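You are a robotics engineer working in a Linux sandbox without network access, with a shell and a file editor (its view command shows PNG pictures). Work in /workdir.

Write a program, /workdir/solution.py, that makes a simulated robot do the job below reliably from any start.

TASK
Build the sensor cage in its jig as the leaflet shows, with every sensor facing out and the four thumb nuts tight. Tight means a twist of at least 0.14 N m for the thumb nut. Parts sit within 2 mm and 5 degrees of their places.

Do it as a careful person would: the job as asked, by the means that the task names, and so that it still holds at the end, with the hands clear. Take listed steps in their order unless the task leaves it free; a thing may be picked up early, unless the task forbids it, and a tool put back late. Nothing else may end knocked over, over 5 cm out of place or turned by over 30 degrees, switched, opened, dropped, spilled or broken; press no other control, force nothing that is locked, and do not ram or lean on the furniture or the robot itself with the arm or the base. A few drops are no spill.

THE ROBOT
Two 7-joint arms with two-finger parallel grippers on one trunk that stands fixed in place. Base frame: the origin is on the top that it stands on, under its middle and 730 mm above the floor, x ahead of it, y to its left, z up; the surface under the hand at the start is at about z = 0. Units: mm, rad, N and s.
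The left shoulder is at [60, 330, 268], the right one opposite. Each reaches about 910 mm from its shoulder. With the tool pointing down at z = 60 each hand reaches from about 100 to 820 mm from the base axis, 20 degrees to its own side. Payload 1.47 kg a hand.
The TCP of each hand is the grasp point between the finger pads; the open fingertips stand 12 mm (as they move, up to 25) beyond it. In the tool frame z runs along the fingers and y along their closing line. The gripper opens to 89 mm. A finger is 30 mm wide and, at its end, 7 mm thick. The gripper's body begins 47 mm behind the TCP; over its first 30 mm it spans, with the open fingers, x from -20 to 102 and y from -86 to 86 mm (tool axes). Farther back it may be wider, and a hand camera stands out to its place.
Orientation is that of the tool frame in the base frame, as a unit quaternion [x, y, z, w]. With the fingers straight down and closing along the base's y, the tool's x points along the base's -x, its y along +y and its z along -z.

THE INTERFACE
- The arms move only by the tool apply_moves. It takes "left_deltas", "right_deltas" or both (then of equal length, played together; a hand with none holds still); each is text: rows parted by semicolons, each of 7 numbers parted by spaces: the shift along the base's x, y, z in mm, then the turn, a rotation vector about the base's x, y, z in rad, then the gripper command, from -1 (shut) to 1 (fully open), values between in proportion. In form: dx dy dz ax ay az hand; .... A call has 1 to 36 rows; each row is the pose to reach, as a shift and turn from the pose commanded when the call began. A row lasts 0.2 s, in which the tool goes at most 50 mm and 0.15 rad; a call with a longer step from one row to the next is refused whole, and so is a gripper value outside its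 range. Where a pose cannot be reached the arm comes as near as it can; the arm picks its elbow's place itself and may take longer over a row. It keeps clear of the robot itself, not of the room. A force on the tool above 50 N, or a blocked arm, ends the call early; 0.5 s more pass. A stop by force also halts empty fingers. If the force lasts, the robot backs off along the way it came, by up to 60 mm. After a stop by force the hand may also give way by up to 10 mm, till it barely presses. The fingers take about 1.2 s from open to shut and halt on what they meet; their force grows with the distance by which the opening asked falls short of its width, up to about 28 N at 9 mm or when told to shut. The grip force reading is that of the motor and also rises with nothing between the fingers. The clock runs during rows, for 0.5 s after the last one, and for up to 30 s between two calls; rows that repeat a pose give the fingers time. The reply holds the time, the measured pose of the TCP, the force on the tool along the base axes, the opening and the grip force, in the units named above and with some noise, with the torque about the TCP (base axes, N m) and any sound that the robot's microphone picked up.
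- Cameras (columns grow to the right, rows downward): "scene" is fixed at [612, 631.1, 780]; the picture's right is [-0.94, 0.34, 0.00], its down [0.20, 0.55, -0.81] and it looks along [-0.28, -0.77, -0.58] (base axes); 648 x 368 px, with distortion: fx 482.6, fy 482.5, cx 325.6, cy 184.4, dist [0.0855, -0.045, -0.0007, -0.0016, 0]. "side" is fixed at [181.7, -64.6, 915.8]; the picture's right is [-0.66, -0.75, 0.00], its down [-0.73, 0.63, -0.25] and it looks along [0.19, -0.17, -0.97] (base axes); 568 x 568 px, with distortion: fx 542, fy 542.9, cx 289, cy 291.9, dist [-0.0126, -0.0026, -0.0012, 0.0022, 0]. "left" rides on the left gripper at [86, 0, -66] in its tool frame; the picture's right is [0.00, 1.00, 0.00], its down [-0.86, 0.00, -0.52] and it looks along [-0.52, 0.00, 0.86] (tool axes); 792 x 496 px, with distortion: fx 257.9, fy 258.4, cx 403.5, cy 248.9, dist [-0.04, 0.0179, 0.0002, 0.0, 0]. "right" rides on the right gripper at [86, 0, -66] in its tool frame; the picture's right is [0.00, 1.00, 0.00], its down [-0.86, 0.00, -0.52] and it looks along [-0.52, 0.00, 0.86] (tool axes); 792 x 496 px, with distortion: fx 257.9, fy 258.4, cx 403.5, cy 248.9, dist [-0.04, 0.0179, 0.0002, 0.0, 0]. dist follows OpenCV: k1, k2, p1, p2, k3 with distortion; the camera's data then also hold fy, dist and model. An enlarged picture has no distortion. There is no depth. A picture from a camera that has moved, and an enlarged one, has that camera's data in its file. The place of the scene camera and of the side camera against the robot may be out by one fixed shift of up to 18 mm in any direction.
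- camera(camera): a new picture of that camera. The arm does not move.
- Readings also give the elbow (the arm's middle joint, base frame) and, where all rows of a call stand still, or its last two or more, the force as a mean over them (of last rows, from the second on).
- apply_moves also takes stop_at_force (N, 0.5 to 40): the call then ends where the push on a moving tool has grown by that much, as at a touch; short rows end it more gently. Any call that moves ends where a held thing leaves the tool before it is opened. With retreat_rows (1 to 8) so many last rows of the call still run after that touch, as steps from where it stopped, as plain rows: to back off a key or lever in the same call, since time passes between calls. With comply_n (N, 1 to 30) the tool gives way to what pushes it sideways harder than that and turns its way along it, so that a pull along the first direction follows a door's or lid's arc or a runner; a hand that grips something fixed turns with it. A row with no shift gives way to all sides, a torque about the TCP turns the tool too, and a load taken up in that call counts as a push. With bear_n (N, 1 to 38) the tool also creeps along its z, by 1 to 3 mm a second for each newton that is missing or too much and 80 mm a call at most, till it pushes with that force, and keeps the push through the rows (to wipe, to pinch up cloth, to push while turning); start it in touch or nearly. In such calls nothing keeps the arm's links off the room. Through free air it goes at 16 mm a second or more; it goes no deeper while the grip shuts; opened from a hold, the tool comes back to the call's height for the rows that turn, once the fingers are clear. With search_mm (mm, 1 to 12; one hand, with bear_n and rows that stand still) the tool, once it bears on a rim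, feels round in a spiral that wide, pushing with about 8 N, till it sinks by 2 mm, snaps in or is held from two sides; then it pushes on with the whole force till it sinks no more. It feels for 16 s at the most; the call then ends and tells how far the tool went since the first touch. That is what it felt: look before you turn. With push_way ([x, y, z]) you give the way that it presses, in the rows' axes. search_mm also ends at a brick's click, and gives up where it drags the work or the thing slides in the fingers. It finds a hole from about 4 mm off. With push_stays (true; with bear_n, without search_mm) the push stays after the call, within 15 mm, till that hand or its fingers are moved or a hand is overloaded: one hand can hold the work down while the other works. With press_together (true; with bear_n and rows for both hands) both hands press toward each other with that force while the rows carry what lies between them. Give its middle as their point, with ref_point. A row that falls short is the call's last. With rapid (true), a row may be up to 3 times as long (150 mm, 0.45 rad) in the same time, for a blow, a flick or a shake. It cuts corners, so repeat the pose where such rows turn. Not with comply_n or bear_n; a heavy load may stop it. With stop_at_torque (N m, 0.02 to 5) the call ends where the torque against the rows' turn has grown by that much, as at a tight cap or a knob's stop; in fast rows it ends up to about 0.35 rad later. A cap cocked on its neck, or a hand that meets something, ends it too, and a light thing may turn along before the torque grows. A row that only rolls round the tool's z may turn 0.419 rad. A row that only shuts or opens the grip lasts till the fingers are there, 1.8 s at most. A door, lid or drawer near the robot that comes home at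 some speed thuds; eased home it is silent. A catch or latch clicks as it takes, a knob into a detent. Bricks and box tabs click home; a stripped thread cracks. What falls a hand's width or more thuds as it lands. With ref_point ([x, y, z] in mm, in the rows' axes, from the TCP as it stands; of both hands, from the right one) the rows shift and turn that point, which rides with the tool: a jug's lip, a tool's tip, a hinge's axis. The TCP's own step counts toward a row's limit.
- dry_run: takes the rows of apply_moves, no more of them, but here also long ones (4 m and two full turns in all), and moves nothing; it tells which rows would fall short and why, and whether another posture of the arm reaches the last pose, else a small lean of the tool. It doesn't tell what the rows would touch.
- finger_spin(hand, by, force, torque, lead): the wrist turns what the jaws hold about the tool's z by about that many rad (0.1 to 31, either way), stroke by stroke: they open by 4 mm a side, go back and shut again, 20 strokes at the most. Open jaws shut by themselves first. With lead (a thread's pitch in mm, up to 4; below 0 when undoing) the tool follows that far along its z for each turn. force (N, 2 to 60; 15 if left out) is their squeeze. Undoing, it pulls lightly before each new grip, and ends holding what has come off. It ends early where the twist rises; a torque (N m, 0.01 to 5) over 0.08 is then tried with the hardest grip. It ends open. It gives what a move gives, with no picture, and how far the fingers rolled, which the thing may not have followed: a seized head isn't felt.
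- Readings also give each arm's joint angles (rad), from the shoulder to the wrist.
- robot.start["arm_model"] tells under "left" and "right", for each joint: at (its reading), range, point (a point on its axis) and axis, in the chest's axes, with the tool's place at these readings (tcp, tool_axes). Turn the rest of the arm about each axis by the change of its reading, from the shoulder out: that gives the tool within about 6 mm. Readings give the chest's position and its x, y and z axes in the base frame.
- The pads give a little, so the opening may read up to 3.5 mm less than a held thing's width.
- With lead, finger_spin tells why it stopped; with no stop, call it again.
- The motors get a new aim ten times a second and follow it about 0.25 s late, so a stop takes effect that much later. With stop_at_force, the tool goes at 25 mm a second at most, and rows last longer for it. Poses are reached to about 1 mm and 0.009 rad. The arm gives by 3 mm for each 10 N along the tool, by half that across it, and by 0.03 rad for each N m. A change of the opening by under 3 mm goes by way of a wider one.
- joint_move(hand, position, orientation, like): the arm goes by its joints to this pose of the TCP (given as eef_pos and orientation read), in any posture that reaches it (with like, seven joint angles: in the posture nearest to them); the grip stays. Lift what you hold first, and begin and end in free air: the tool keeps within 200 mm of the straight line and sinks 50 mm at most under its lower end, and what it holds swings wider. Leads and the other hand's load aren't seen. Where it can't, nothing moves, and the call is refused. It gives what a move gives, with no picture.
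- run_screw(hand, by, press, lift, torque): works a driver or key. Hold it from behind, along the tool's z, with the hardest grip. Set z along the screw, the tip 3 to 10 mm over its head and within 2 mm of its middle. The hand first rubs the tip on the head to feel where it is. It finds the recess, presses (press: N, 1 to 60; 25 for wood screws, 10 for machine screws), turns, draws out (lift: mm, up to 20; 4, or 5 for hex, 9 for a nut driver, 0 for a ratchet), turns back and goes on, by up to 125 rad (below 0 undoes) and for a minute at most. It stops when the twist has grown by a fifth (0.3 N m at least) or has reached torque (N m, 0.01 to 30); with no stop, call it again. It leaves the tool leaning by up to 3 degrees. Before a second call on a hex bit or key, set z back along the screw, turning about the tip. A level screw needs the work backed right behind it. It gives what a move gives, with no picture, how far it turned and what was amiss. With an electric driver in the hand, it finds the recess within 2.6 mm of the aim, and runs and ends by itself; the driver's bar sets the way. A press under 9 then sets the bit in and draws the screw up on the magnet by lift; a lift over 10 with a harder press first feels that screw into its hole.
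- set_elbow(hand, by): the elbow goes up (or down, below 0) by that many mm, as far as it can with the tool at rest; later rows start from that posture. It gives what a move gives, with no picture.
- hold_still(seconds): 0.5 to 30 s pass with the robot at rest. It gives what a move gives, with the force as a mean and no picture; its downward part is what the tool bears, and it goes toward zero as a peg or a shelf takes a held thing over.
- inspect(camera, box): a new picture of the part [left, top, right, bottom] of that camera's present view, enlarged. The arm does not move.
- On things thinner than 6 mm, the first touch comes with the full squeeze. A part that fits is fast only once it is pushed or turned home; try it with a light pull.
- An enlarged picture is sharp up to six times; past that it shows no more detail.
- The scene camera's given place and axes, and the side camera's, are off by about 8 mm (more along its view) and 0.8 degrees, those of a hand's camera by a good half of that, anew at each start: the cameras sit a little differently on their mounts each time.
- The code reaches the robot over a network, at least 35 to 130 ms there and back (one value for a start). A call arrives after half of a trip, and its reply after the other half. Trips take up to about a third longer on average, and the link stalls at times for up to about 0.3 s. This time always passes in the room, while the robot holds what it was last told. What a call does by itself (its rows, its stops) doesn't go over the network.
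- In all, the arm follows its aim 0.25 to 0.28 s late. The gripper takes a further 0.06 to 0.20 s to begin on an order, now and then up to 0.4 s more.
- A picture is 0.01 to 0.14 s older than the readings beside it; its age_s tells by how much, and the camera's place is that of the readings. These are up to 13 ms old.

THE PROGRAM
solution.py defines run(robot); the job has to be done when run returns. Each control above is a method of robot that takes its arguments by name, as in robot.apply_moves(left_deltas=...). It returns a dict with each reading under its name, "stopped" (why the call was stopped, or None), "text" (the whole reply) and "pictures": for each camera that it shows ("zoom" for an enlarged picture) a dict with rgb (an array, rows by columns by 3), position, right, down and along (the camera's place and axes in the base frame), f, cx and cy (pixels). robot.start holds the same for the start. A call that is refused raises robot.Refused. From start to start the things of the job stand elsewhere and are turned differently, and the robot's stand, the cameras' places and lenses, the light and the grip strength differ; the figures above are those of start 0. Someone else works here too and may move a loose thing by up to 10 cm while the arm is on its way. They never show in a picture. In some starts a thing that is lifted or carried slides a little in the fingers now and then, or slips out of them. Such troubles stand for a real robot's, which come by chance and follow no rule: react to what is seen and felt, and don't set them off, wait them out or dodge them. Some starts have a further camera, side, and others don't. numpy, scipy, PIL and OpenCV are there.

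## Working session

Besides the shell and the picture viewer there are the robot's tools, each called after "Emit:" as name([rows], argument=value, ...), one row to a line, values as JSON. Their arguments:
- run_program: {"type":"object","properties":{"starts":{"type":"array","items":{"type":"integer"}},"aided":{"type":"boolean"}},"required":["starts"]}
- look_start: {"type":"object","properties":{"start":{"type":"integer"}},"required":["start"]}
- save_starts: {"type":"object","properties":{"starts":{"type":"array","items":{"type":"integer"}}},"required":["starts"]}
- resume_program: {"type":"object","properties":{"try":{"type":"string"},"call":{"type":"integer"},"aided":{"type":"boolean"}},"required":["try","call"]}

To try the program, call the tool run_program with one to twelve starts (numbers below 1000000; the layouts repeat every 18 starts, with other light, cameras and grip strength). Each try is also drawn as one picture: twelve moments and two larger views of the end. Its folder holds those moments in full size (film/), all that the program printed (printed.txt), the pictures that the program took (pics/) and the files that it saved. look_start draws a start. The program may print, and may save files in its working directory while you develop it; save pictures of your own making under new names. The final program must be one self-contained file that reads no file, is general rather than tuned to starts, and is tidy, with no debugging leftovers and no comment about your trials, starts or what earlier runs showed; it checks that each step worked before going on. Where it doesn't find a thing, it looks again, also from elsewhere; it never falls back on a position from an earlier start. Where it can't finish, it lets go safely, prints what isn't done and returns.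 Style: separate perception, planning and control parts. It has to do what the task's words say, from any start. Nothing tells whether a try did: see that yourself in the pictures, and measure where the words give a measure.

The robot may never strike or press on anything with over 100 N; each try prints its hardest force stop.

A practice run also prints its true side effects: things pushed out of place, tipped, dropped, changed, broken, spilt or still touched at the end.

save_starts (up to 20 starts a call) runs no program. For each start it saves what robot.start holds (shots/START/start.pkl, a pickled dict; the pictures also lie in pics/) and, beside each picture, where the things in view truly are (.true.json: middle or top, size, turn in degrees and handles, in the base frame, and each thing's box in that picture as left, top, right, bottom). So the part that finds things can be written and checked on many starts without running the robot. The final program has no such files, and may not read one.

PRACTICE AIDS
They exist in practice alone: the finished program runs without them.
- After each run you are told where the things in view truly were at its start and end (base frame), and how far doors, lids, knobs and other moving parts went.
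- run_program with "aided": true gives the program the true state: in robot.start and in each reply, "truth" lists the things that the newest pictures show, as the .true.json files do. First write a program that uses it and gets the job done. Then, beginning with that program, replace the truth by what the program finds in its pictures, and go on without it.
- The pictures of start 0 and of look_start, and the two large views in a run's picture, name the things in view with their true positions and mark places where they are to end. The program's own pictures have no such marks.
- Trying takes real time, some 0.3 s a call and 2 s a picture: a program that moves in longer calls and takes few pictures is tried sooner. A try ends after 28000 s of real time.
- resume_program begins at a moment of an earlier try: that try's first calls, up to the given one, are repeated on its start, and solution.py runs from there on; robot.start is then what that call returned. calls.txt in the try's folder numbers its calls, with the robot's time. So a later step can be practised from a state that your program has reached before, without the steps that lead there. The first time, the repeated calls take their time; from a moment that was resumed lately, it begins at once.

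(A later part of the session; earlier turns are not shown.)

```bash
cd /workdir/dev; cat src/e_kinds.py src/b_parts.py
```

```text
# ======================================================================================
# The kinds of parts: how each is recognised, where it is held and where it belongs
# ======================================================================================

class Pinch(NamedTuple):
    """A place to hold a part, in its own frame."""
    point: np.ndarray
    closing: np.ndarray
    width: float
    opening: float
    depth: float            # how far past the point the fingertips go, the floor permitting
    floor: float = 2.0      # how near they may come to what the part rests on; at 0 they feel for it
    cost: float = 0.0


def corners(jig, height):
    return [jig @ upright(0, 0, 0, k * QUARTER) @ upright(BOLT_AT, BOLT_AT, height) for k in range(4)]


def is_upright(part):
    return part[2, 2] > math.cos(0.1)


def distinct(sightings, kind):
    """Of (score, pose) pairs that stand for the same part, only the best; the best first."""
    kept = []
    for score, part in sorted(sightings, key=first, reverse=True):
        if all(kind.apart(part, other) for _, other in kept):
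            kept.append((score, part))
    return kept


def straightened(part, point):
    """A part that all but stands upright, turned about a point of its own till it does."""
    if part[2, 2] < math.cos(0.06):
        return part
    return turn_about(apply(part, point), aligning(part[:3, 2], Z)) @ part


def squeezed(hold, pinch):
    """The pose in the tool's frame into which the shutting fingers push a part."""
    point, closing = apply(hold, pinch.point), hold[:3, :3] @ pinch.closing
    return pose(-point[1] * Y) @ turn_about(point, aligning(closing, np.sign(closing[1]) * Y)) @ hold


STRAY_SLACK = (5, 5, 5, 0.12, 0.12, 0.12)
STRAY_SPREAD = (2, 2, 3, 0.06, 0.06, 0.1)


class Kind:
    """Each kind has `guesses` for its parts as they are laid out, and `leads` for those that have strayed."""

    look_turn = 0.7                             # the camera swings this far to both sides of a part
    slack = (12, 12, 2, 0.02, 0.02, 0.28)       # how far a guess may be off, along and about the part's axes
    spread = (3, 3, 4, 0.02, 0.02, 0.1)         # the same, once it has been scanned for
    slide = 30                                  # how far it can be seen to have slid in the fingers
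    leeway = 3                                  # how far it can have slid unseen
    way_in = 4.0                                # how far it goes past the mouth of its seat once it has found it
    stances = (Z,)                              # the directions that point up when a part is set aside

    def bounds(self, part, margin=0.0):
        points = self.shape.points
        low, high = points.min(0) - margin, points.max(0) + margin
        return apply(part, list(itertools.product(*zip(low, high))))

    def middle(self, part):
        return apply(part, self.shape.middle)

    def foot(self, part):
        return apply(part, self.shape.points)[:, 2].min()

    def apart(self, part, other):
        return np.linalg.norm(self.middle(part) - self.middle(other)) > 11

    def turned(self, part, rotvec):
        return part @ turn_about(self.shape.middle, rotvec)

    def stance(self, up, middle, yaw):
        return upright(*middle, yaw) @ pose(rotvec=aligning(up, Z)) @ pose(-self.shape.middle)

    def variants(self, guess):
        """(pose, slack) for what is hard to tell from the guess at a distance."""
        return [(guess, self.slack)]

    def merit(self, support, part, top):
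        """How much to believe in a part that was seen from a distance."""
        return support

    def twins(self, part):
        """Poses that come to the same."""
        return [part]

    def refine(self, views, guess, reaches, scenery):
        return fit(views, self.shape, guess, self.spread if is_upright(guess) else STRAY_SPREAD, reaches, scenery)

    def locate(self, views, guess, scenery):
        """(support, pose) of the part in close views of the guess."""
        scans = sorted((scan(views, self.shape, *variant, scenery) for variant in self.variants(guess)), key=first)
        starts = [guess, *(part for _, part in scans[-3:]), scan(views, self.shape, guess, STRAY_SLACK, scenery)[1]]
        return max((self.refine(views, start, (2.5, 1.5, 1, 0.6), scenery) for start in starts), key=first)

    def in_fingers(self, view, hold):
        """(support, pose in the tool's frame) of a held part, which may have slid and turned between the pads."""
        def settle(start, reaches):
            return fit([view], self.shape, start, (2, 0.5, 3, 0.01, 0.05, 0.01), reaches, frame=frame)

        part, frame = view.tool @ hold, view.tool @ pose(18 * Z)
        fits = [settle(part, reaches) for reaches in ((1, 0.6), (4, 2, 1, 0.6))]
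        for fall in np.arange(0, self.slide, 8) if max(fits, key=first)[0] < 0.85 else ():
            slid = scan([view], self.shape, raised(part, -fall), (8, 0, 5, 0, 0.25, 0), frame=frame)[1]
            support, slid = settle(slid, (2, 1, 0.6))
            fits.append((support - 0.08, slid))
        support, part = max(fits, key=first)
        return support, inverse(view.tool) @ part

    def cover(self, part):
        """What may hide some of the part where it stands."""
        return []

    def oriented(self, views, part):
        return part

    def seatings(self, seat):
        return [seat @ upright(0, 0, 0, k * QUARTER) for k in range(4)]

    def sits(self, part, seat):
        turn = min(np.linalg.norm(rotvec_of(inverse(seating) @ part)) for seating in self.seatings(seat))
        return np.abs(self.middle(part) - self.middle(seat)).max() < 2.5 and turn < 0.09

    def rests(self, spot):
        """Poses in which the part can be set down there."""
        for up, yaw in itertools.product(self.stances, turns(2 * math.pi, 45)):
            rest = self.stance(up, spot, yaw)
            yield raised(rest, -self.foot(rest))

    def topple(self, rest):
        """How far tilted a part may be let go, and still fall into this rest."""
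        return 0.0


class Post(Kind):
    name, shape = 'corner post', POST
    entry = BOLT_TOP - SOCKET_FLOOR
    stand_in = [box(-7.4, 7.4, -7.4, 7.4, 0, POST_HEIGHT, DARK)]
    pinches = [Pinch(height * Z, closing, POST_WIDTH, 28, 15) for height in (45, 61) for closing in (X, Y)]
    stances = (Z, X, Y, -X, -Y)

    def guesses(self, top):
        return [upright(x, y, BOARD_TOP) for score, x, y, _ in search_posts(top, 6) if score > 0.25]

    def leads(self, top, homes):
        for _, x, y, _ in search_posts(top, 6):
            for (variant, _), tilt in itertools.product(self.variants(upright(x, y, 4)), (0.03, 0.25)):
                yield variant, (7, 7, 5, tilt, tilt, 0.3)
        for height in (10, 20):
            for _, x, y, yaw in search_lying_posts(top, height + 5, 5):
                yield self.stance(-X, (x, y, height), yaw), (7, 4, 7, 0.08, 0.25, 0.15)

    def variants(self, guess):
        return [(guess @ upright(0, 0, 0, yaw), self.slack) for yaw in turns(QUARTER, 30)]

    def twins(self, part):
        return [twin for twin in (part, self.turned(part, math.pi * X)) if twin[2, 2] > -0.5]

    def seats(self, jig):
        return corners(jig, SOCKET_FLOOR)


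class Panel(Kind):
    """Once its sensor has been found, a panel's y axis points to that side."""

    name, shape = 'sensor panel', PANEL
    look_turn = 1.1
    slack = (12, 12, 2, 0.05, 0.01, 0.04)
    spread = (2, 2, 1, 0.04, 0.01, 0.04)
    slide, leeway = 0, 15                       # the hand camera sees a held panel edge on
    entry = SOCKET_FLOOR + POST_HEIGHT - SOCKET_TOP
    stand_in = [box(-39.3, 39.3, -1, 1, 0, PANEL_HEIGHT, HIDES)]
    pinches = ([Pinch(np.array((x, 0, z)), Y, PANEL_THICKNESS, 16, 8.5)
                for x, z in ((0, 61.5), (0, 8.5), (-30.8, 35), (30.8, 35))]
               + [Pinch(56 * Z, X, PANEL_WIDTH, 87, 5, 0, 6), Pinch(35 * Z, Z, PANEL_HEIGHT, 80, 5, 0, 6)])
    stances = (Y, -Y)

    def guesses(self, top):
        _, x, y, yaw = search_rack(top, 1)[0]
        return [upright(x, y, RACK_FLOOR, yaw) @ upright(0, slot) for slot in RACK_SLOTS]

    def leads(self, top, homes):
        slots = [part for _, part in distinct([(0, slot) for slot in homes + self.guesses(top)], self)]
        for slot, along, tilt in itertools.product(slots, (-36, 0, 36), (-0.42, -0.21, 0, 0.21, 0.42)):
            yield slot @ pose((along, 0, 2), (tilt, 0, 0)), (18, 12, 4, 0.11, 0.02, 0.06)
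        for height in (5, 18):
            for _, x, y, yaw in search_flat_panels(top, height, 3):
                yield self.stance(Y, (x, y, height), yaw), (3, 7, 3, 0.25, 0.05, 0.25)

    def twins(self, part):
        return [twin for twin in (part, self.turned(part, math.pi * Y)) if twin[2, 2] > -0.5]

    def cover(self, part):
        return placed([box(-46, 46, -6, 6, -5, RAIL_HEIGHT, HIDES)], part) if part[2, 2] > 0.7 else []

    def oriented(self, views, part):
        return part if sensor_evidence(views, part) > 0 else self.turned(part, math.pi * Z)

    def seats(self, jig):
        return [jig @ upright(0, 0, 0, k * QUARTER) @ upright(0, BOLT_AT, SOCKET_TOP) for k in range(4)]

    def seatings(self, seat):
        return [seat]

    def topple(self, rest):
        return 0.9


class Lid(Kind):
    name, shape = 'slip ring panel', LID
    slack = (8, 8, 2, 0.01, 0.01, 0.05)
    spread = (3, 3, 2, 0.02, 0.02, 0.05)
    entry = BOLT_TOP - SOCKET_FLOOR - POST_HEIGHT
    stand_in = [box(-53, 53, -53, 53, 0, LID_THICKNESS, HIDES), cone(0, 0, 2, LID_HEIGHT, 11, 11, HIDES, 8)]
    pinches = [Pinch(19 * Z, upright(0, 0, 0, yaw)[:3, 0], HUB_WIDTH, 38, 11) for yaw in turns(math.pi, 22.5)]

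    def guesses(self, top):
        return [upright(x, y, 0, yaw) for score, x, y, yaw in search_lid(top, 2) if score > 0.15]

    def leads(self, top, homes):
        return [(upright(x, y, 6, yaw), (5, 5, 8, 0.2, 0.2, 0.04)) for _, x, y, yaw in search_lid(top, 3)]

    def seats(self, jig):
        return [raised(jig, SOCKET_FLOOR + POST_HEIGHT)]


class Nut(Kind):
    name, shape = 'thumb nut', NUT
    slack = (7, 7, 8, 0.14, 0.14, 0)
    spread = (3, 3, 4, 0.06, 0.06, 0)
    slide, way_in = 10, -2.0
    entry = BOLT_TOP - SOCKET_FLOOR - POST_HEIGHT - LID_THICKNESS
    stand_in = [cone(0, 0, 0, NUT_HEIGHT, 9.6, 9.6, HIDES, 8)]
    pinches = [Pinch(7.5 * Z, X, NUT_WIDTH, 29, 5)]
    stances = (Z, Y, -Y)

    def guesses(self, top):
        return [upright(x, y, BOARD_TOP / 2) for score, x, y, _ in search_nuts(top, 6) if score > 0.25]

    def leads(self, top, homes):
        spots = np.maximum(yellow_spots(top, 8), yellow_spots(top, 20))
        peaks = search_nuts(top, 6) + top.peaks(lambda yaw: spots, [0], 8, 15)
        for _, guess in distinct([(-rank, upright(x, y, 6)) for rank, (_, x, y, _) in enumerate(peaks)], self):
            yield from self.variants(guess)

    def variants(self, guess):
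        """Upright, upside down, and on its side."""
        level = self.stance(Z, self.middle(guess), 0)
        return ([(level, self.slack), (self.turned(level, math.pi * X), self.slack)]
                + [(self.stance(Y, self.middle(guess), yaw), (7, 8, 7, 0.1, 0.27, 0)) for yaw in turns(2 * math.pi, 30)])

    def merit(self, support, part, top):
        middle = self.middle(part)
        return (support + top.value_at(yellow_spots(top, middle[2]), middle)) / 2

    def twins(self, part):
        level = math.atan2(-part[2, 0], part[2, 1]) if tilt_of(part) > 0.1 else 0.0
        return [part @ upright(0, 0, 0, level + yaw) for yaw in turns(math.pi, 22.5)]

    def seats(self, jig):
        return corners(jig, SOCKET_FLOOR + POST_HEIGHT + LID_THICKNESS)

    def seatings(self, seat):
        return [seat @ upright(0, 0, 0, yaw) for yaw in turns(2 * math.pi, 22.5)]

    def sits(self, part, seat, height=2.0):
        return gap(part, seat) < 2.5 and abs(part[2, 3] - seat[2, 3]) < height and part[2, 2] > math.cos(0.2)

    def topple(self, rest):
        return 0.45 if is_upright(rest) else 0.2


def sensor_evidence(views, panel):
    """Above zero if the sensor is on the panel's +y face: its board is speckled, the back of the panel plain."""
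    x, z = np.meshgrid(np.arange(-11, 11, 0.3), np.arange(-6, 6, 0.6) + PANEL_HEIGHT / 2)
    total = 0.0
    for view in views:
        face = np.sign(apply(inverse(panel), view.camera[:3, 3])[1])
        points = apply(panel, np.dstack([x, np.full(x.shape, 2.0 * face), z]))
        patch = brightness(sample(view.rgb, view.project(points)).astype(np.float32))
        total += face * (np.abs(patch - cv2.blur(patch, (15, 1))).mean() - 0.05)
    return total


# ======================================================================================
# The parts and the hand. A part's origin is in the middle of its underside.
# ======================================================================================

BOLT_AT = 44.0          # from the middle of the jig, along both of its axes
SOCKET_FLOOR = 10.5     # heights above the bench
SOCKET_TOP = 15.5
BOLT_TOP = 95.7
BOARD_TOP = 8.0
RACK_FLOOR = 6.0
RAIL_HEIGHT = 14.0      # above the floor of the rack
RACK_SLOTS = (-54, -18, 18, 54)     # across the rack, from its middle
POST_WIDTH, POST_HEIGHT = 15.0, 76.0
PANEL_WIDTH, PANEL_HEIGHT, PANEL_THICKNESS = 78.6, 70.0, 2.0
LID_WIDTH, LID_THICKNESS = 106.0, 2.0      # the lid is the slip ring panel
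HUB_WIDTH, HUB_TOP, LID_HEIGHT = 22.0, 30.0, 34.5
NUT_WIDTH, NUT_HEIGHT = 19.3, 12.0
THREAD_PITCH = 0.8


def jig_solids():
    z = SOCKET_FLOOR
    section = [(7.9, z), (10.85, z), (10.85, z + 4.15), (9.9, z + 4.9), (7.9, z + 4.0)]
    wall = Solid([(u, -u, h) for u, h in section], [(u, u, h) for u, h in section], DARK)
    bolt = [cone(0, 0, z, BOLT_TOP - 1, 2.45, 2.45, sides=16),
            cone(0, 0, BOLT_TOP - 1, BOLT_TOP, 2.45, 1.45, sides=16)]
    return fourfold(placed(fourfold([wall]) + bolt, upright(BOLT_AT, BOLT_AT)))


def post_solids():
    """Four legs about a core; the slots between them and the bore look darker."""
    def leg(half, z):
        return [(x, y, z) for x, y in ((1.35, 1.35), (half, 1.35), (half, half - 0.4), (half - 0.4, half), (1.35, half))]

    half, top = POST_WIDTH / 2, POST_HEIGHT
    quarter = [Solid(leg(half - 0.4, 0), leg(half, 0.4)), Solid(leg(half, 0.4), leg(half, top - 0.4)),
               Solid(leg(half, top - 0.4), leg(half - 0.4, top)),
               box(half - 0.2, half + 0.02, -1.35, 1.35, 3, top - 3, DARK)]
    return fourfold(quarter) + [box(-4.05, 4.05, -4.05, 4.05, 0, top), disc(0, 2.75, DARK), disc(top, 2.75, DARK)]


def panel_solids():
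    """The plate spans x and z. Room is left for the sensor on either face."""
    w, h, t = PANEL_WIDTH / 2, PANEL_HEIGHT / 2, PANEL_THICKNESS / 2
    flat = []
    for u, v in itertools.product((-1, 1), repeat=2):
        for corners in ([(0, h - 7.5), (w, h - 7.5), (w, h - 2.3), (w - 2.3, h), (0, h)],
                        [(w - 8, 0), (w, 0), (w, h - 7), (w - 8, h - 7)],
                        [(14.7, 8.5), (w - 6, h - 8.6), (w - 9.6, h - 5), (11.5, 12)],
                        [(0, 0), (14.7, 0), (14.7, 8.5), (11.5, 12), (0, 12)]):
            flat.append(prism(np.array(corners) * (u, v), -t, t))
    flat.append(box(-12.6, 12.6, -8.8, 8.8, -t - 5, t + 5, HIDES))
    return placed(flat, pose((0, 0, h), (QUARTER, 0, 0)))


def lid_solids():
    w, t = LID_WIDTH / 2, LID_THICKNESS
    hole = circle(3.1, BOLT_AT, BOLT_AT, 16)
    ways = hole - BOLT_AT
    pad = BOLT_AT + (w - BOLT_AT) * ways / np.abs(ways).max(1, keepdims=True)
    spoke = prism([(11, 13), (13, 11), (36, 34), (34, 36)], 0, t)
    quarter = [box(41, w, -35.1, 35.1, 0, t), spoke, *band(hole, pad, 0, t)]
    return fourfold(quarter) + [cone(0, 0, t, 4.5, 22, 22, DARK, 36),
                                cone(0, 0, 4.5, HUB_TOP, HUB_WIDTH / 2, HUB_WIDTH / 2, DARK),
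                                cone(0, 0, HUB_TOP, LID_HEIGHT, 3.9, 3.9, LIGHT, 16)]


def nut_solids():
    """A knurled head on a collar."""
    head, collar, top = NUT_WIDTH / 2, 5.5, NUT_HEIGHT
    return [cone(0, 0, 0, 3, collar, collar), cone(0, 0, 3, top, head, head),
            disc(0, collar, FACE), disc(3, head, FACE), disc(top, head, FACE),
            disc(-0.05, 2.9, DARK), disc(top + 0.05, 2.9, DARK)]


JIG = Shape(jig_solids(), 2.0)
JIG_STAND_IN = [box(-66, 66, -66, 66, 0, 9), *fourfold([cone(BOLT_AT, BOLT_AT, 9, BOLT_TOP, 2.5, 2.5, sides=6)])]
POST = Shape(post_solids(), 1.2)
PANEL = Shape(panel_solids(), 2.0)
LID = Shape(lid_solids(), 2.5)
NUT = Shape(nut_solids(), 1.2)

FINGER_REACH = 25.0     # from the TCP to the fingertips at narrow openings
PAD_WIDTH = 31.0
CAMERA_ON_TOOL = np.array([[0, -0.8562, -0.5166, 86.3],
                           [1, 0, 0, 0],
                           [0, -0.5166, 0.8562, -66.6],
                           [0, 0, 0, 1]])


def finger_reach(opening):
    return math.sqrt(55 ** 2 - (opening / 2 - 9) ** 2) - 30


def finger_solids(opening, tone=HIDES):
    """Pads, finger backs and knuckles in the tool frame."""
    half, tip = opening / 2, finger_reach(opening)
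    finger = [box(-PAD_WIDTH / 2, PAD_WIDTH / 2, half, half + 7.5, tip - 48, tip, tone),
              box(-9, 9, half, half + 12, tip - 50, tip - 8, tone),
              Solid([(x, y, tip - 40) for x, y in ((-16, half), (16, half), (16, half + 19), (-16, half + 19))],
                    [(x, y, -75) for x, y in ((-16, 0), (16, 0), (16, 66), (-16, 66))], tone)]
    return finger + placed(finger, upright(0, 0, 0, math.pi))


def palm_solids():
    """Gripper body, hand camera and flange in the tool frame."""
    return [box(-22, 22, -52, 52, -80, -47), cone(0, 0, -160, -77, 54, 54, sides=8),
            box(60, 102, -22, 22, -110, -47), box(-64, -30, -25, 25, -126, -86),
            cone(0, 0, -290, -160, 46, 46, sides=8)]
```

```bash
cd /workdir/dev; cat dbg.py fake.py; cat x6.py; cat lg tr
```

```text
# ---------------------------------------------------------------- dev only
import time as _time, pickle as _pickle, sys as _sys, traceback as _tb
np.set_printoptions(precision=2, suppress=True, linewidth=220)
_LOG = []
_N = [0]; _LIMIT = 1000
def _log(*a):
    _LOG.append(' '.join(str(x) for x in a))
    with open('log.txt', 'a') as f: f.write(_LOG[-1] + '\n')
def _p(T):
    return f'{T[:3,3]} yaw {math.degrees(yaw_of(T)):.1f} up {np.degrees(T[:2,2]*np.sign(T[2,2]))}'
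def _who():
    return '>'.join(f.name for f in _tb.extract_stack()[:-2] if f.name in _NAMES)
_NAMES = {n for n in dir(Builder) if not n.startswith('__')} - {'build', 'fit_all', 'step', 'carry', 'trying'}
class _Spy:
    def __init__(s, robot): s._r = robot; s.start = robot.start; s.Refused = robot.Refused
    def __getattr__(s, name):
        def call(**kw):
            opts = {k: v for k, v in kw.items() if not k.endswith('deltas') and k not in ('hand', 'camera', 'orientation', 'like', 'position')}
            try: r = getattr(s._r, name)(**kw)
            except s._r.Refused as e:
                _log('--', name, 'REFUSED', _who(), e, np.array(kw.get('position', 0)), np.array(kw.get('like', 0))); raise
            _N[0] += 1
            if _N[0] > _LIMIT: raise RuntimeError('limit')
            if name == 'dry_run': _log(_N[0], name, r['text'][:200]); return r
            if name in ('camera', 'inspect'):
                for p in r['pictures'].values(): p['n'] = _N[0]
                _log(_N[0], name, _who()); return r
            f = r.get('right_mean force', r['right_contact_force'])
            head = r['text'].split('time:')[0].strip().replace('\n', ' ')[:400]
            if name == 'finger_spin': head = ' | '.join(l for l in r['text'].split('\n') if not l.startswith(('left', 'right_', 'chest', 'time')))[:500]
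            extra = [l for l in r['text'].split('\n') if 'sound' in l.lower() or 'heard' in l.lower()]
            _log(_N[0], f"{r['time']:.0f}s", name[:5], _who(), opts or '', np.array(r['right_eef_pos']), 'F', np.array(f), 'T', np.array(r['right_ft_torque']),
                 'w', r['right_width'], r['right_grasp_force'], 'el', int(r['right_elbow'][1]), np.array(r['right_joint angles']) if name == 'joint_move' else '', r['stopped'] or '', head, *extra)
            return r
        return call
_View = View.__init__
def _vi(s, picture, *a): _View(s, picture, *a); s.n = picture.get('n', 0); s.opening = a[0]
View.__init__ = _vi
def _overlay(view, shape, T, scenery):
    im = view.rgb[:, :, ::-1].astype(np.float32); im = (255 * (im / 255) ** 0.7).astype(np.uint8).copy()
    m = EdgeMatch(view, shape, T, view.camera, 0.6, scenery)
    if len(m.points):
        for a, w, k in zip(view.project(apply(T, m.points)), m.weights, np.abs(m.misfit(T, view.camera))):
            cv2.circle(im, tuple(np.round(a).astype(int)), 2, (0, 255, 0) if w > .1 and k < .3 else (0, 0, 255), -1)
    return im
_K = [0]; _DATA = []
def _pic(views, shape, T, scenery):
    _K[0] += 1
    cv2.imwrite(f'fit{_K[0]:03d}.jpg', np.hstack([_overlay(v, shape, T, scenery)[:496] for v in views[-3:]]), [cv2.IMWRITE_JPEG_QUALITY, 80])
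    return _K[0]
def _diff(A, B, kind): return kind.middle(B) - kind.middle(A), np.degrees(rotvec_of(B @ inverse(A)))
def _keep(tag, **d):
    _DATA.append(dict(tag=tag, n=_N[0], **d)); _pickle.dump(_DATA, open('data.pkl', 'wb'))
def _ser(scenery): return [(s.lower, s.upper, s.tone) for s in scenery]
_locate = Kind.locate
def locate(s, views, guess, scenery):
    sup, T = _locate(s, views, guess, scenery)
    _log('   LOCATE', _pic(views, s.shape, T, scenery), s.name, [v.n for v in views], s.middle(T), f'yaw {math.degrees(yaw_of(T)):.1f} z', T[:3, 2], 'moved', *_diff(guess, T, s), f'sup {sup:.2f}')
    _keep('locate', kind=s.name, views=[(v.n, v.opening) for v in views], guess=guess, scenery=_ser(scenery), result=T, support=sup, mount=views[0].mount)
    return sup, T
Kind.locate = locate
_refine = Kind.refine
def refine(s, views, guess, reaches, scenery):
    sup, T = _refine(s, views, guess, reaches, scenery)
    if _who().endswith('approach'): _log('   FIT', _pic(views, s.shape, T, scenery) if len(views) > 1 else '', [v.n for v in views], 'moved', *_diff(guess, T, s), f'sup {sup:.2f}')
    if _who().endswith('hunt'): _log('   SIGHT', s.middle(T).round(), 'z', T[:3, 2], f'sup {sup:.2f}')
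    return sup, T
Kind.refine = refine
_fit = fit; _LAST = []
def fit(views, shape, guess, spread, reaches, scenery=(), frame=None):
    r = _fit(views, shape, guess, spread, reaches, scenery, frame)
    _LAST[:] = _LAST[-2:] + [(r, views)]
    return r
_if = Kind.in_fingers
def in_fingers(s, view, hold):
    sup, h = _if(s, view, hold)
    far = np.linalg.norm(s.bounds(h) - s.bounds(hold), axis=1).max()
    _log('   HOLD', _pic([view], s.shape, view.tool @ h, ()), 'moved', *_diff(hold, h, s), f'sup {sup:.2f} far {far:.1f}', 'USED' * int(sup > 0.5 and far > 1.5))
    _keep('hold', kind=s.name, views=[(view.n, view.opening)], hold=hold, mount=view.mount)
    return sup, h
Kind.in_fingers = in_fingers
_hunt = Builder.hunt
def hunt(s, kind, place):
    t = _time.time(); loose = list(s.loose[kind]); _hunt(s, kind, place)
    _log('   HUNTED', kind.name, place, [(kind.middle(p).round(), p[:3, 2].round(1)) for p in s.loose[kind]], f'{_time.time()-t:.0f}s')
    if _LAST: _keep('hunt', kind=kind.name, place=place, views=[(v.n, v.opening) for v in _LAST[-1][1]], loose=loose, homes=s.homes[kind], fitted=dict(s.fitted[kind]), jig=s.jig, mount=s.eye.mount)
Builder.hunt = hunt
_step = Builder.step
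def step(s, kind):
    _log('=== STEP', kind.name, 'fitted', list(s.fitted[kind])); _step(s, kind)
Builder.step = step
_cal = calibrate
def calibrate(views, *a):
    J, M, sup = _cal(views, *a)
    _log('   CAL', len(views), _p(J), 'mount', M[:3, 3], np.degrees(rotvec_of(M)), f'sup {sup:.2f}')
    _pickle.dump((J, M), open('cal.pkl', 'wb'))
    return J, M, sup
_se = sensor_evidence
def sensor_evidence(views, panel):
    e = _se(views, panel); _log('   SENSOR', round(float(e), 3)); return e
_plan = Planner.plan
def plan(s, part, start, limit=math.inf, stops=2):
    t = _time.time(); c, p = _plan(s, part, start, limit, stops)
    if stops == 2: _log('   PLAN', round(float(c), 2), *([round(float(p.cost), 2), _p(p.tool), 'w', p.pinch.width, p.pinch.point, p.angles] if p else []), f'{_time.time()-t:.0f}s')
    return c, p
Planner.plan = plan
_del = Planner.delivery
def delivery(s, part, tool, pinch, start, *a):
    d = _del(s, part, tool, pinch, start, *a)
    if not a and d.part is not None: _log('   DELIVER', round(float(d.cost), 2), 'seat', d.seat, d.part[:3, 3], 'z', d.part[:3, 2], 'tool', _p(d.let_go @ inverse(part) @ tool), d.angles, 'off', *_diff(d.part, d.let_go, s.kind))
    return d
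Planner.delivery = delivery
_Trouble = Trouble.__init__
def _ti(s, *a): _Trouble(s, *a); _log('   TROUBLE', _who(), *a)
Trouble.__init__ = _ti
_run = run
def run(robot):
    t = _time.time()
    try: _run(_Spy(robot))
    except Exception:
        _log(_tb.format_exc()); print(_tb.format_exc()[-400:])
    print('real', round(_time.time() - t), 's; cpu', round(_time.process_time()), 'troubles', sum('TROUBLE' in l for l in _LOG))
# offline check of planning over all layouts, from the true places
from lib import *
class R:
    Refused=RuntimeError
def builder(s):
    R.start=pickle.load(open(f'/workdir/shots/{s}/start.pkl','rb'))
    b=Builder(R); b.jig=upright(*JIGS[s]); b.space.middle=b.jig[:3,3]
    T=truth(s)
    for k in b.kinds:
        h={'corner post':38,'sensor panel':35,'slip ring panel':17,'thumb nut':6}[k.name]
        b.loose[k]=[upright(t['centre'][0],t['centre'][1],t['centre'][2]-h,math.radians(t['yaw'])) for t in T if t['name']==k.name]
    b.spots=[(0,tuple(b.jig[:3,3]+(140,0,0)))]
    b.hand.angles=np.array([0,-.5,0,2.6,0,1,0])
    return b
if __name__=='__main__':
  for s in map(int,sys.argv[1:]):
    b=builder(s); t0=time.time(); out=[]
    for k in b.kinds:
        out.append('|')
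        while b.loose[k]:
            part=b.loose[k].pop(0); P=b.planner(k,part)
            c,p=P.plan(part,b.hand.angles)
            if p is None: out.append(f'FAIL{part[:2,3]}'); continue
            d=P.delivery(p.part,p.tool,p.pinch,p.angles)
            e=P.easiest(part,b.hand.angles)
            n=len(b.space.looks(drawn_back(e.tool,BACK_OFF),e.angles,k.look_turn))
            a0,a1=p.angles,d.angles; load=k.bounds(inverse(p.tool)@p.part)
            up=b.space.visit([b.space.over(p.tool,load)],a0)[1]
            h=len(next(b.space.routes(up if up is not None else a0,a1,load)))
            if d.seat is None: b.loose[k].insert(0,d.part)
            else: b.fitted[k][d.seat]=d.part
            out.append(f"{c:.1f}{'F'*int(a0[4]>2)}{'f'*int(a1[4]>2)}{'L'*round(tilt_of(p.tool)/.27)}{'h'*h}{'!'*(2-n)}{'S'*(d.seat is None)}{'j'*int(min(a0[1],a1[1])<-1.15)}")
            b.hand.angles=a1
    print(s,*out,f'{time.time()-t0:.0f}s',flush=True)
def _x(robot):
    b = Builder(robot); b.get_ready(); h = b.hand
    b.jig = upright(236, -350); b.space.middle = b.jig[:3, 3]
    b.space.things = placed(JIG_STAND_IN, b.jig)
    R = robot._r
    def dry(poses):
        r = R.dry_run(**h.rows(poses)); _log('DRY', {k: v for k, v in r.items() if k not in ('text', 'pictures')} if 0 else '', r['text'][:700].replace('\n', ' | '))
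    h.open(29)
    for side in (1.6, -1.6):
        T = tool_at((192, -306, 190), b.arm.bearing((192, -306)) + side)
        c, q = b.space.visit([T], h.angles, -1); _log('side', side, c, q)
        try:
            b.travel(T, q)
        except Trouble: continue
        h.move(raised(T, -62)); _log('q', h.angles)
        for sign in (1, -1):
            dry([h.aim @ upright(0, 0, 0, sign * 0.15 * k) for k in range(1, 25)])
        for sign in (1, -1):
            base = h.aim
            for k in range(1, 12):
                r = R.apply_moves(**h.rows([base @ upright(0, 0, 0, sign * 0.3 * k)] * 2)); want = base @ upright(0, 0, 0, sign * 0.3 * k)
                h.note(r, want); err = np.linalg.norm(rotvec_of(inverse(want) @ h.pose))
                _log('roll', sign * 0.3 * k, h.angles, 'el', r['right_elbow'], 'err', round(err, 3), h.pose[:3, 3], r['stopped'])
                if err > 0.06:
                    _log([k for k in r if not k.startswith(('left', 'right'))], [l for l in r['text'].split('\n') if not l.startswith(('left_', 'right_', 'chest', 'time'))]); h.aim = h.pose; break
            h.move(base)
        for by in (-5, -15, 20):
            r = R.set_elbow(hand='right', by=by); h.note(r, h.aim)
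            _log('elbow', by, r['right_elbow'], h.angles, h.pose[:3, 3], r['time'], [l for l in r['text'].split('\n') if not l.startswith(('left_', 'right_', 'chest', 'time'))])
    b.rise()
    T = tool_at((300, -150, 190), 0.6); b.space.middle = np.array((336., -150, 0))
    b.travel(T, b.space.visit([T], h.angles, 1)[1])
    for by in (-2, -5, -15, 10, 30, -5):
        r = R.set_elbow(hand='right', by=by); h.note(r, h.aim)
        _log('elbow', by, r['right_elbow'], h.angles, h.pose[:3, 3], r['time'], [l for l in r['text'].split('\n') if not l.startswith(('left_', 'right_', 'chest', 'time'))])
_run = _x
#!/bin/bash
# usage: lg run_dir from to [extra exclude]
awk -v a=$2 -v b=$3 '/^[0-9]/{n=$1} n>=a&&n<=b' /workdir/runs/$1/log.txt | grep -v " inspect \| camera ${4:+\|$4}" | sed -E 's/ +/ /g; s/\[ /[/g; s/ \]/]/g; s/; the commanded pose.*//; s/\(right hand\): the force on the tool changed by as much as was asked/F/; s/\{.stop_at_force.: ([0-9.]+)\}/sf\1/; s/>go_to>travel//' | cut -c1-${W:-200}
#!/bin/bash
# usage: tr run before after : summary lines round troubles
grep "TROUBLE\|HUNTED\|PLAN\|LOCATE\|DELIVER\|STEP\|USED\|REFUSED\|finge " /workdir/runs/$1/log.txt | sed -E 's/ +/ /g; s/array//g; s/\[ /[/g; s/ \]/]/g; s/\{.by.*0.8\}//' | grep -B${2:-2} -A${3:-4} TROUBLE | cut -c1-${W:-190}
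```

```bash
cd /workdir/dev; cat src/a_geometry.py; cat src/d_search.py
```

```text
"""Builds the sensor cage in its jig: posts, sensor panels, slip ring panel, thumb nuts.

Lengths are in mm, angles in rad, forces in N; poses are 4 x 4 matrices in the base frame.
"""
import contextlib
import functools
import itertools
import math
from typing import NamedTuple

import cv2
import numpy as np
from scipy import ndimage
from scipy.optimize import least_squares
from scipy.spatial.transform import Rotation

QUARTER = math.pi / 2
X, Y, Z = np.eye(3)


class Trouble(Exception):
    """A step did not work out."""


# ======================================================================================
# Geometry
# ======================================================================================

def pose(position=(0, 0, 0), rotvec=(0, 0, 0)):
    T = np.eye(4)
    T[:3, :3] = cv2.Rodrigues(np.array(rotvec, float))[0]
    T[:3, 3] = position
    return T


def upright(x, y, z=0.0, yaw=0.0):
    return pose((x, y, z), (0, 0, yaw))


def turn_about(point, rotvec):
    T = pose(rotvec=rotvec)
    T[:3, 3] = point - T[:3, :3] @ point
    return T


def inverse(T):
    Q = np.eye(4)
    Q[:3, :3] = T[:3, :3].T
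    Q[:3, 3] = -T[:3, :3].T @ T[:3, 3]
    return Q


def apply(T, points):
    return np.asarray(points, float) @ T[:3, :3].T + T[:3, 3]


def raised(T, height):
    return pose((0, 0, height)) @ T


def rotvec_of(R):
    return Rotation.from_matrix(R[:3, :3]).as_rotvec()


def aligning(a, b):
    """The least turn that takes the direction a to the direction b, as a rotation vector."""
    axis = np.cross(a, b)
    return unit(axis) * math.atan2(np.linalg.norm(axis), np.dot(a, b))


def yaw_of(T):
    return math.atan2(T[1, 0], T[0, 0])


def tilt_of(T):
    return math.acos(min(1.0, abs(T[2, 2])))


def wrap(angle, period=2 * math.pi):
    return (angle + period / 2) % period - period / 2


def unit(v):
    return v / (np.linalg.norm(v, axis=-1, keepdims=True) + 1e-12)


def first(items):
    return items[0]


def gap(A, B):
    """Distance between two poses as seen from above."""
    return float(np.linalg.norm(A[:2, 3] - B[:2, 3]))


# How a solid looks. OPEN is the background, FACE a flat end that catches the light in its own way,
# HIDES a thing that only covers others.
OPEN, DARK, LIGHT, FACE, HIDES = range(5)


class Solid:
    """A convex body spanned by two rings of corners."""

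    def __init__(self, lower, upper, tone=LIGHT):
        lower, upper = np.asarray(lower, float), np.asarray(upper, float)
        self.lower, self.upper, self.tone = lower, upper, tone
        lower_next, upper_next = np.roll(lower, -1, 0), np.roll(upper, -1, 0)
        pairs = ((lower, lower_next), (upper, upper_next), (lower, upper))
        self.edges = np.concatenate([np.stack(pair, 1) for pair in pairs])
        self.centre = (lower.mean(0) + upper.mean(0)) / 2
        self.radius = np.linalg.norm(np.vstack([lower, upper]) - self.centre, axis=1).max()
        normals = unit(np.vstack([np.cross(upper_next - lower, lower_next - upper),
                                  np.cross(lower, lower_next).sum(0),
                                  np.cross(upper, upper_next).sum(0)]))
        on_faces = np.vstack([lower, lower[:1], upper[:1]])
        self.normals = normals * np.sign(((on_faces - self.centre) * normals).sum(1))[:, None]
        self.offsets = (self.normals * on_faces).sum(1)

    def moved(self, T, tone=None):
        return Solid(apply(T, self.lower), apply(T, self.upper), tone or self.tone)

    def distance(self, points):
        return (points @ self.normals.T - self.offsets).max(-1)

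    def hit(self, eye, rays):
        """How far each ray from the eye goes before it meets this body."""
        depth = np.full(len(rays), np.inf)
        towards = self.centre - eye
        near = np.flatnonzero(towards @ towards - (rays @ towards) ** 2 <= self.radius ** 2)
        slope = rays[near] @ self.normals.T
        slope[np.abs(slope) < 1e-9] = 1e-9
        t = (self.offsets - self.normals @ eye) / slope
        enter = np.where(slope < 0, t, -np.inf).max(1)
        leave = np.where(slope > 0, t, np.inf).min(1)
        depth[near] = np.where((enter < leave) & (enter > 0), enter, np.inf)
        return depth


def prism(corners, z0, z1, tone=LIGHT):
    return Solid([(x, y, z0) for x, y in corners], [(x, y, z1) for x, y in corners], tone)


def box(x0, x1, y0, y1, z0, z1, tone=LIGHT):
    return prism([(x0, y0), (x1, y0), (x1, y1), (x0, y1)], z0, z1, tone)


def circle(radius, x=0.0, y=0.0, sides=24):
    angles = np.arange(sides) * 2 * math.pi / sides
    return np.c_[x + radius * np.cos(angles), y + radius * np.sin(angles)]


def cone(x, y, z0, z1, r0, r1, tone=LIGHT, sides=24):
    return Solid(np.c_[circle(r0, x, y, sides), np.full(sides, z0)],
                 np.c_[circle(r1, x, y, sides), np.full(sides, z1)], tone)


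def disc(z, radius, tone):
    return cone(0, 0, z - 0.02, z + 0.02, radius, radius, tone)


def band(inner, outer, z0, z1, tone=LIGHT):
    """The ring between two polygons with equally many corners, in convex pieces."""
    return [prism([inner[k - 1], outer[k - 1], outer[k], inner[k]], z0, z1, tone)
            for k in range(len(inner))]


def placed(solids, T, tone=None):
    return [solid.moved(T, tone) for solid in solids]


def fourfold(solids):
    return [solid for k in range(4) for solid in placed(solids, upright(0, 0, 0, k * QUARTER))]


class Shape:
    """Solids, with points spread along their edges."""

    def __init__(self, solids, spacing):
        self.solids = solids
        edges = np.concatenate([solid.edges for solid in solids if solid.tone != HIDES])
        spans = edges[:, 1] - edges[:, 0]
        counts = np.maximum(1, np.round(np.linalg.norm(spans, axis=1) / spacing)).astype(int)
        edge = np.repeat(np.arange(len(edges)), counts)
        share = np.concatenate([(np.arange(n) + 0.5) / n for n in counts])
        self.points = edges[edge, 0] + spans[edge] * share[:, None]
        self.tangents = unit(spans[edge])
        self.middle = (self.points.min(0) + self.points.max(0)) / 2

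    def outline(self, at, eye, others=()):
        """The edge points where the eye sees the tone change, with the shape at the pose `at`.

        Gives their numbers, the way across each edge in the shape's frame, and the sign with
        which the brightness changes that way (0 where that is not known).
        """
        own_eye = apply(inverse(at), eye)
        tones = np.array([solid.tone for solid in (*self.solids, *others)] + [OPEN])

        def look(points):
            """The tone seen towards each point, and how far behind the point it lies."""
            rays = unit(points - own_eye)
            depths = np.array([solid.hit(own_eye, rays) for solid in self.solids]
                              + [solid.hit(eye, rays @ at[:3, :3].T) for solid in others]
                              + [np.full(len(rays), 1e6)])
            tone, behind = tones[depths.argmin(0)], depths.min(0) - np.linalg.norm(points - own_eye, axis=1)
            return np.where((tone == HIDES) & (behind > 3), OPEN, tone), behind

        across = unit(np.cross(self.tangents, self.points - own_eye))
        before, behind_before = look(self.points - 0.01 * across)
        after, behind_after = look(self.points + 0.01 * across)
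        in_front = np.minimum(behind_before, behind_after) > -0.3
        seen = np.flatnonzero(in_front & (before != after) & (before != HIDES) & (after != HIDES))
        points, step = self.points[seen], 0.5 * across[seen]
        seen = seen[(look(points - step)[0] == before[seen]) & (look(points + step)[0] == after[seen])]
        return seen, across[seen], (before[seen] == DARK) * 1 - (after[seen] == DARK) * 1


# ======================================================================================
# Perception: searching the bench
# ======================================================================================

class TopView:
    """Views redrawn on level planes over a piece of the bench; rows run along y."""

    def __init__(self, views, low, high, cell):
        self.views, self.low, self.cell = views, np.array(low, float), cell
        self.x, self.y = np.meshgrid(np.arange(low[0], high[0], cell), np.arange(low[1], high[1], cell))
        self.masks = [view.open_to_view().astype(np.float32) for view in views]

    def layers(self, height, feature):
        """Per view: feature(picture redrawn at that height), and how much it counts there."""
        points = np.dstack([self.x, self.y, np.full(self.x.shape, height)])
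        for view, mask in zip(self.views, self.masks):
            local = apply(inverse(view.camera), points)
            pixels = view.pixels(local)
            steepness = (view.camera[2, 3] - height) / np.linalg.norm(local, axis=2)
            weight = sample(mask, pixels, cv2.BORDER_CONSTANT) * (local[..., 2] > 20) * steepness ** 2
            weight = cv2.erode(weight.astype(np.float32), np.ones((5, 5), np.uint8))
            yield feature(sample(view.rgb, pixels).astype(np.float32)), weight

    def mean(self, height, feature):
        total, count = 0.0, 0.05
        for values, weight in self.layers(height, feature):
            total, count = total + values * weight, count + weight
        return total / count

    def stencil(self, polygons, yaw, radius):
        """A kernel that averages over polygons (even-odd rule) turned by yaw."""
        half, fine = math.ceil(radius / self.cell), 4
        image = np.zeros(((2 * half + 1) * fine,) * 2, np.uint8)
        turn = upright(0, 0, 0, yaw)[:2, :2]
        cv2.fillPoly(image, [np.round(((np.asarray(p) @ turn.T / self.cell + half + 0.5) * fine - 0.5) * 16)
                             .astype(np.int32) for p in polygons], 1, shift=4)
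        kernel = cv2.resize(image.astype(np.float32), (2 * half + 1,) * 2, interpolation=cv2.INTER_AREA)
        return kernel / kernel.sum()

    def average(self, image, polygons, yaw=0.0):
        radius = max(np.linalg.norm(polygon, axis=1).max() for polygon in polygons)
        return cv2.filter2D(image, -1, self.stencil(polygons, yaw, radius))

    def value_at(self, image, point):
        return sample(image, (point[None, None, :2] - self.low) / self.cell, cv2.BORDER_CONSTANT).item()

    def shifted(self, image, offset):
        """The image as found `offset` mm away from each cell."""
        move = np.c_[np.eye(2), -np.asarray(offset[:2]) / self.cell]
        return cv2.warpAffine(image, move, image.shape[::-1])

    def along_edges(self, field, segments, yaw):
        """How well a field of edge directions follows line segments turned by yaw, -1 to 1."""
        segments = np.asarray(segments, float) @ upright(0, 0, 0, yaw)[:2, :2].T / self.cell
        half = math.ceil(np.abs(segments).max()) + 3
        kernel, total = np.zeros((2 * half + 1,) * 2, np.complex64), 0
        for start, end in segments:
            way = complex(*(end - start))
            count = math.ceil(abs(way) * 3)
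            cells = np.round(np.linspace(start, end, count) + half).astype(int)
            np.add.at(kernel, (cells[:, 1], cells[:, 0]), -(way / abs(way)) ** 2)
            total += count
        parts = [cv2.filter2D(np.ascontiguousarray(part(field)), -1, np.ascontiguousarray(part(kernel)))
                 for part in (np.real, np.imag)]
        return sum(parts) / total

    def peaks(self, score_at, yaws, count, apart):
        """The best (score, x, y, yaw) of score_at(yaw), at least `apart` mm from each other."""
        best, best_yaw = np.full(self.x.shape, -np.inf), np.zeros(self.x.shape)
        for yaw in yaws:
            score = score_at(yaw)
            best_yaw[score > best] = yaw
            best = np.maximum(best, score)
        found = []
        for _ in range(count):
            at = np.unravel_index(best.argmax(), best.shape)
            found.append((float(best[at]), self.x[at], self.y[at], best_yaw[at]))
            best[np.hypot(self.x - self.x[at], self.y - self.y[at]) < apart] = -np.inf
        return found


def rectangle(half_x, half_y):
    return np.array([(-half_x, -half_y), (half_x, -half_y), (half_x, half_y), (-half_x, half_y)])


def sides_of(polygon):
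    return [(polygon[k - 1], polygon[k]) for k in range(len(polygon))]


def brightness(rgb):
    return np.log(rgb.mean(2) + 10)


def yellowness(rgb):
    r, g, b = rgb.transpose(2, 0, 1)
    return np.clip((np.minimum(r, 1.3 * g) - b - 2 * np.maximum(0, g - r)) / (np.maximum(r, g) + 15), 0, 0.5) * 2


def hue(rgb):
    logs = np.log(cv2.blur(rgb, (3, 3)) + 8)
    return logs - logs.mean(2, keepdims=True)


def edge_field(rgb):
    """Edge directions as complex numbers of doubled angle, their strength levelled off."""
    image = cv2.GaussianBlur(np.log(rgb + 15), (0, 0), 0.6)
    slope = cv2.Sobel(image, -1, 1, 0, scale=1 / 8) + 1j * cv2.Sobel(image, -1, 0, 1, scale=1 / 8)
    field = (slope ** 2).mean(2)
    return (field / (np.abs(field) + 0.03 ** 2)).astype(np.complex64)


def turns(period, step):
    return np.arange(0, period - 1e-6, math.radians(step))


def free_spots(top, jig, shoulder):
    """(cost, point) of a few places on the bare bench that are roomy and easy to work at."""
    layers = list(top.layers(0, hue))
    round_jig = np.abs(np.hypot(top.x - jig[0, 3], top.y - jig[1, 3]) - 160) < 50
    colour = np.median(np.vstack([hues[round_jig & (weight > 0.2)] for hues, weight in layers]), 0)
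    bare = [(np.linalg.norm(hues - colour, axis=2) < 0.45 * np.linalg.norm(colour)) & (weight > 0.05)
            for hues, weight in layers]
    room = ndimage.distance_transform_edt(np.sum(bare, 0) > 1) * top.cell
    reach, out = (np.hypot(top.x - x, top.y - y) for x, y in (shoulder[:2], jig[:2, 3]))
    score = np.minimum(room, 60) - np.clip(250 - reach, 0, None) / 2 - np.abs(out - 150) / 6
    return [((60 - value) / 20, (x, y, 0)) for value, x, y, _ in top.peaks(lambda yaw: score, [0], 3, 60)]


def search_jig(top):
    """Four dark square frames on a light ground."""
    image = top.mean(SOCKET_FLOOR + 2.5, lambda rgb: brightness(rgb) - cv2.blur(brightness(rgb), (31, 31)))

    def score_at(yaw):
        frame = top.average(image, [rectangle(11, 11), rectangle(7.5, 7.5)], yaw)
        inside = top.average(image, [rectangle(6, 6)], yaw)
        around = top.average(image, [rectangle(17, 17), rectangle(13, 13)], yaw)
        socket = np.minimum(inside + 0.1, around) - frame
        corners = apply(upright(0, 0, 0, yaw), np.c_[rectangle(BOLT_AT, BOLT_AT), np.zeros(4)])
        return np.min([top.shifted(socket, corner) for corner in corners], 0)

    return top.peaks(score_at, turns(QUARTER, 3), 2, 30)


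def sight_jig(views, around, radius):
    """(view, pose of the jig) for the views that agree on where it is, the clearest first."""
    found = [(*peak, view) for view in views
             for peak in search_jig(TopView([view], around[:2] - radius, around[:2] + radius, 1.5)) if peak[0] > 0.1]
    groups = [[peak for peak in found if math.hypot(peak[1] - x, peak[2] - y) < 25] for _, x, y, _, _ in found]
    group = max(groups, key=lambda group: sum(peak[0] for peak in group), default=[])
    return [(view, upright(x, y, 0, wrap(yaw, QUARTER))) for _, x, y, yaw, view in sorted(group, key=lambda peak: -peak[0])]


def search_posts(top, count):
    """Slim things that each view shows darker than what lies to both sides, at every height."""
    cells = np.dstack([top.x - top.low[0], top.y - top.low[1]]) / top.cell
    scores = []
    for height in np.linspace(BOARD_TOP + 8, BOARD_TOP + POST_HEIGHT - 6, 4):
        total, weights = 0.0, 0.05
        for view, (image, weight) in zip(top.views, top.layers(height, lambda rgb: cv2.blur(brightness(rgb), (3, 3)))):
            across = unit(np.dstack([view.camera[1, 3] - top.y, top.x - view.camera[0, 3]])) / top.cell
            a, b, c, d = (sample(image, cells + k * across) for k in (-14, -5, 5, 14))
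            ridge = np.clip((np.minimum(a, d) - np.maximum(b, c)) / 0.6, 0, 1)
            dark = np.clip((cv2.blur(image, (41, 41)) - np.maximum(b, c)) / 0.6, 0, 1)
            total, weights = total + weight * (0.7 * ridge + 0.3 * dark), weights + weight
        scores.append(total / weights)
    score = (np.min(scores, 0) + np.mean(scores, 0)) / 2
    return top.peaks(lambda yaw: score, [0], count, 30)


def search_lying_posts(top, height, count):
    """Bars along their x axis that have straight sides and are darker than what lies round them."""
    image, field = top.mean(height, brightness), top.mean(height, edge_field)
    long, wide = POST_HEIGHT / 2, POST_WIDTH / 2

    def score_at(yaw):
        inside = np.max([top.average(image, [rectangle(long / 2, wide - 2) + (x, 0)], yaw) for x in (-long / 2, long / 2)], 0)
        sides = [top.average(image, [rectangle(long, 2) + (0, y)], yaw) for y in (-wide - 4, wide + 4)]
        ends = [top.average(image, [rectangle(3, wide) + (x, 0)], yaw) for x in (-long - 7, long + 7)]
        contrast = np.clip(np.array([np.min(sides, 0), np.mean(sides, 0), np.mean(ends, 0)]) - inside, -0.3, 0.4).mean(0)
        return np.clip(contrast * 2.5, 0, 1) * top.along_edges(field, sides_of(rectangle(long, wide)), yaw)

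    return top.peaks(score_at, turns(math.pi, 5), count, 12)


def search_flat_panels(top, height, count):
    """A frame with a cross in it."""
    field = top.mean(height, edge_field)
    outer, inner = rectangle(PANEL_WIDTH / 2, PANEL_HEIGHT / 2), rectangle(31.3, 27.5)
    sides = sides_of(outer) + sides_of(inner)
    cross = [np.array(side) * mirror for mirror in itertools.product((-1, 1), repeat=2)
             for side in ([(14.7, 8.5), (31.3, 24.6)], [(11.5, 12), (27, 27.5)])]

    def score_at(yaw):
        scores = [top.along_edges(field, lines, yaw) for lines in (sides[::2], sides[1::2], cross)]
        return (np.min(scores, 0) + np.mean(scores, 0)) / 2

    return top.peaks(score_at, turns(math.pi, 4), count, 15)


def search_lid(top, count):
    """A square frame around a dark disc."""
    field = top.mean(LID_THICKNESS, edge_field)
    image = top.mean(4, lambda rgb: brightness(rgb) - cv2.blur(brightness(rgb), (61, 61)))
    hub = top.average(image, [circle(36), circle(27)]) - top.average(image, [circle(20), circle(8)])
    lines = sides_of(rectangle(LID_WIDTH / 2, LID_WIDTH / 2)) + sides_of(rectangle(41, 41)) + sides_of(circle(22))
    return top.peaks(lambda yaw: top.along_edges(field, lines, yaw) * np.clip(hub * 2, 0, 1),
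                     turns(QUARTER, 2), count, 40)


def search_rack(top, count):
    """A plate, and over it the upper edges of panels that run along its x axis."""
    low, high = top.mean(RACK_FLOOR - 2, edge_field), top.mean(RACK_FLOOR + PANEL_HEIGHT, edge_field)
    plate = sides_of(rectangle(52, 70))
    tops = [((-38, y), (38, y)) for y in RACK_SLOTS]
    return top.peaks(lambda yaw: (top.along_edges(low, plate, yaw) + top.along_edges(high, tops, yaw)) / 2,
                     turns(math.pi, 2), count, 40)


def yellow_spots(top, height):
    yellow = top.mean(height, yellowness)
    return np.clip(top.average(yellow, [circle(9), circle(3)]) - top.average(yellow, [circle(20), circle(14)]), 0, 1)


def search_nuts(top, count):
    """Round yellow things, on the bench or on a board."""
    scores = []
    for foot in (0, BOARD_TOP):
        rim = top.along_edges(top.mean(foot + NUT_HEIGHT, edge_field), sides_of(circle(NUT_WIDTH / 2)), 0)
        scores.append(np.sqrt(yellow_spots(top, foot + NUT_HEIGHT * 0.7)) * rim)
    score = np.max(scores, 0)
    return top.peaks(lambda yaw: score, [0], count, 15)
```

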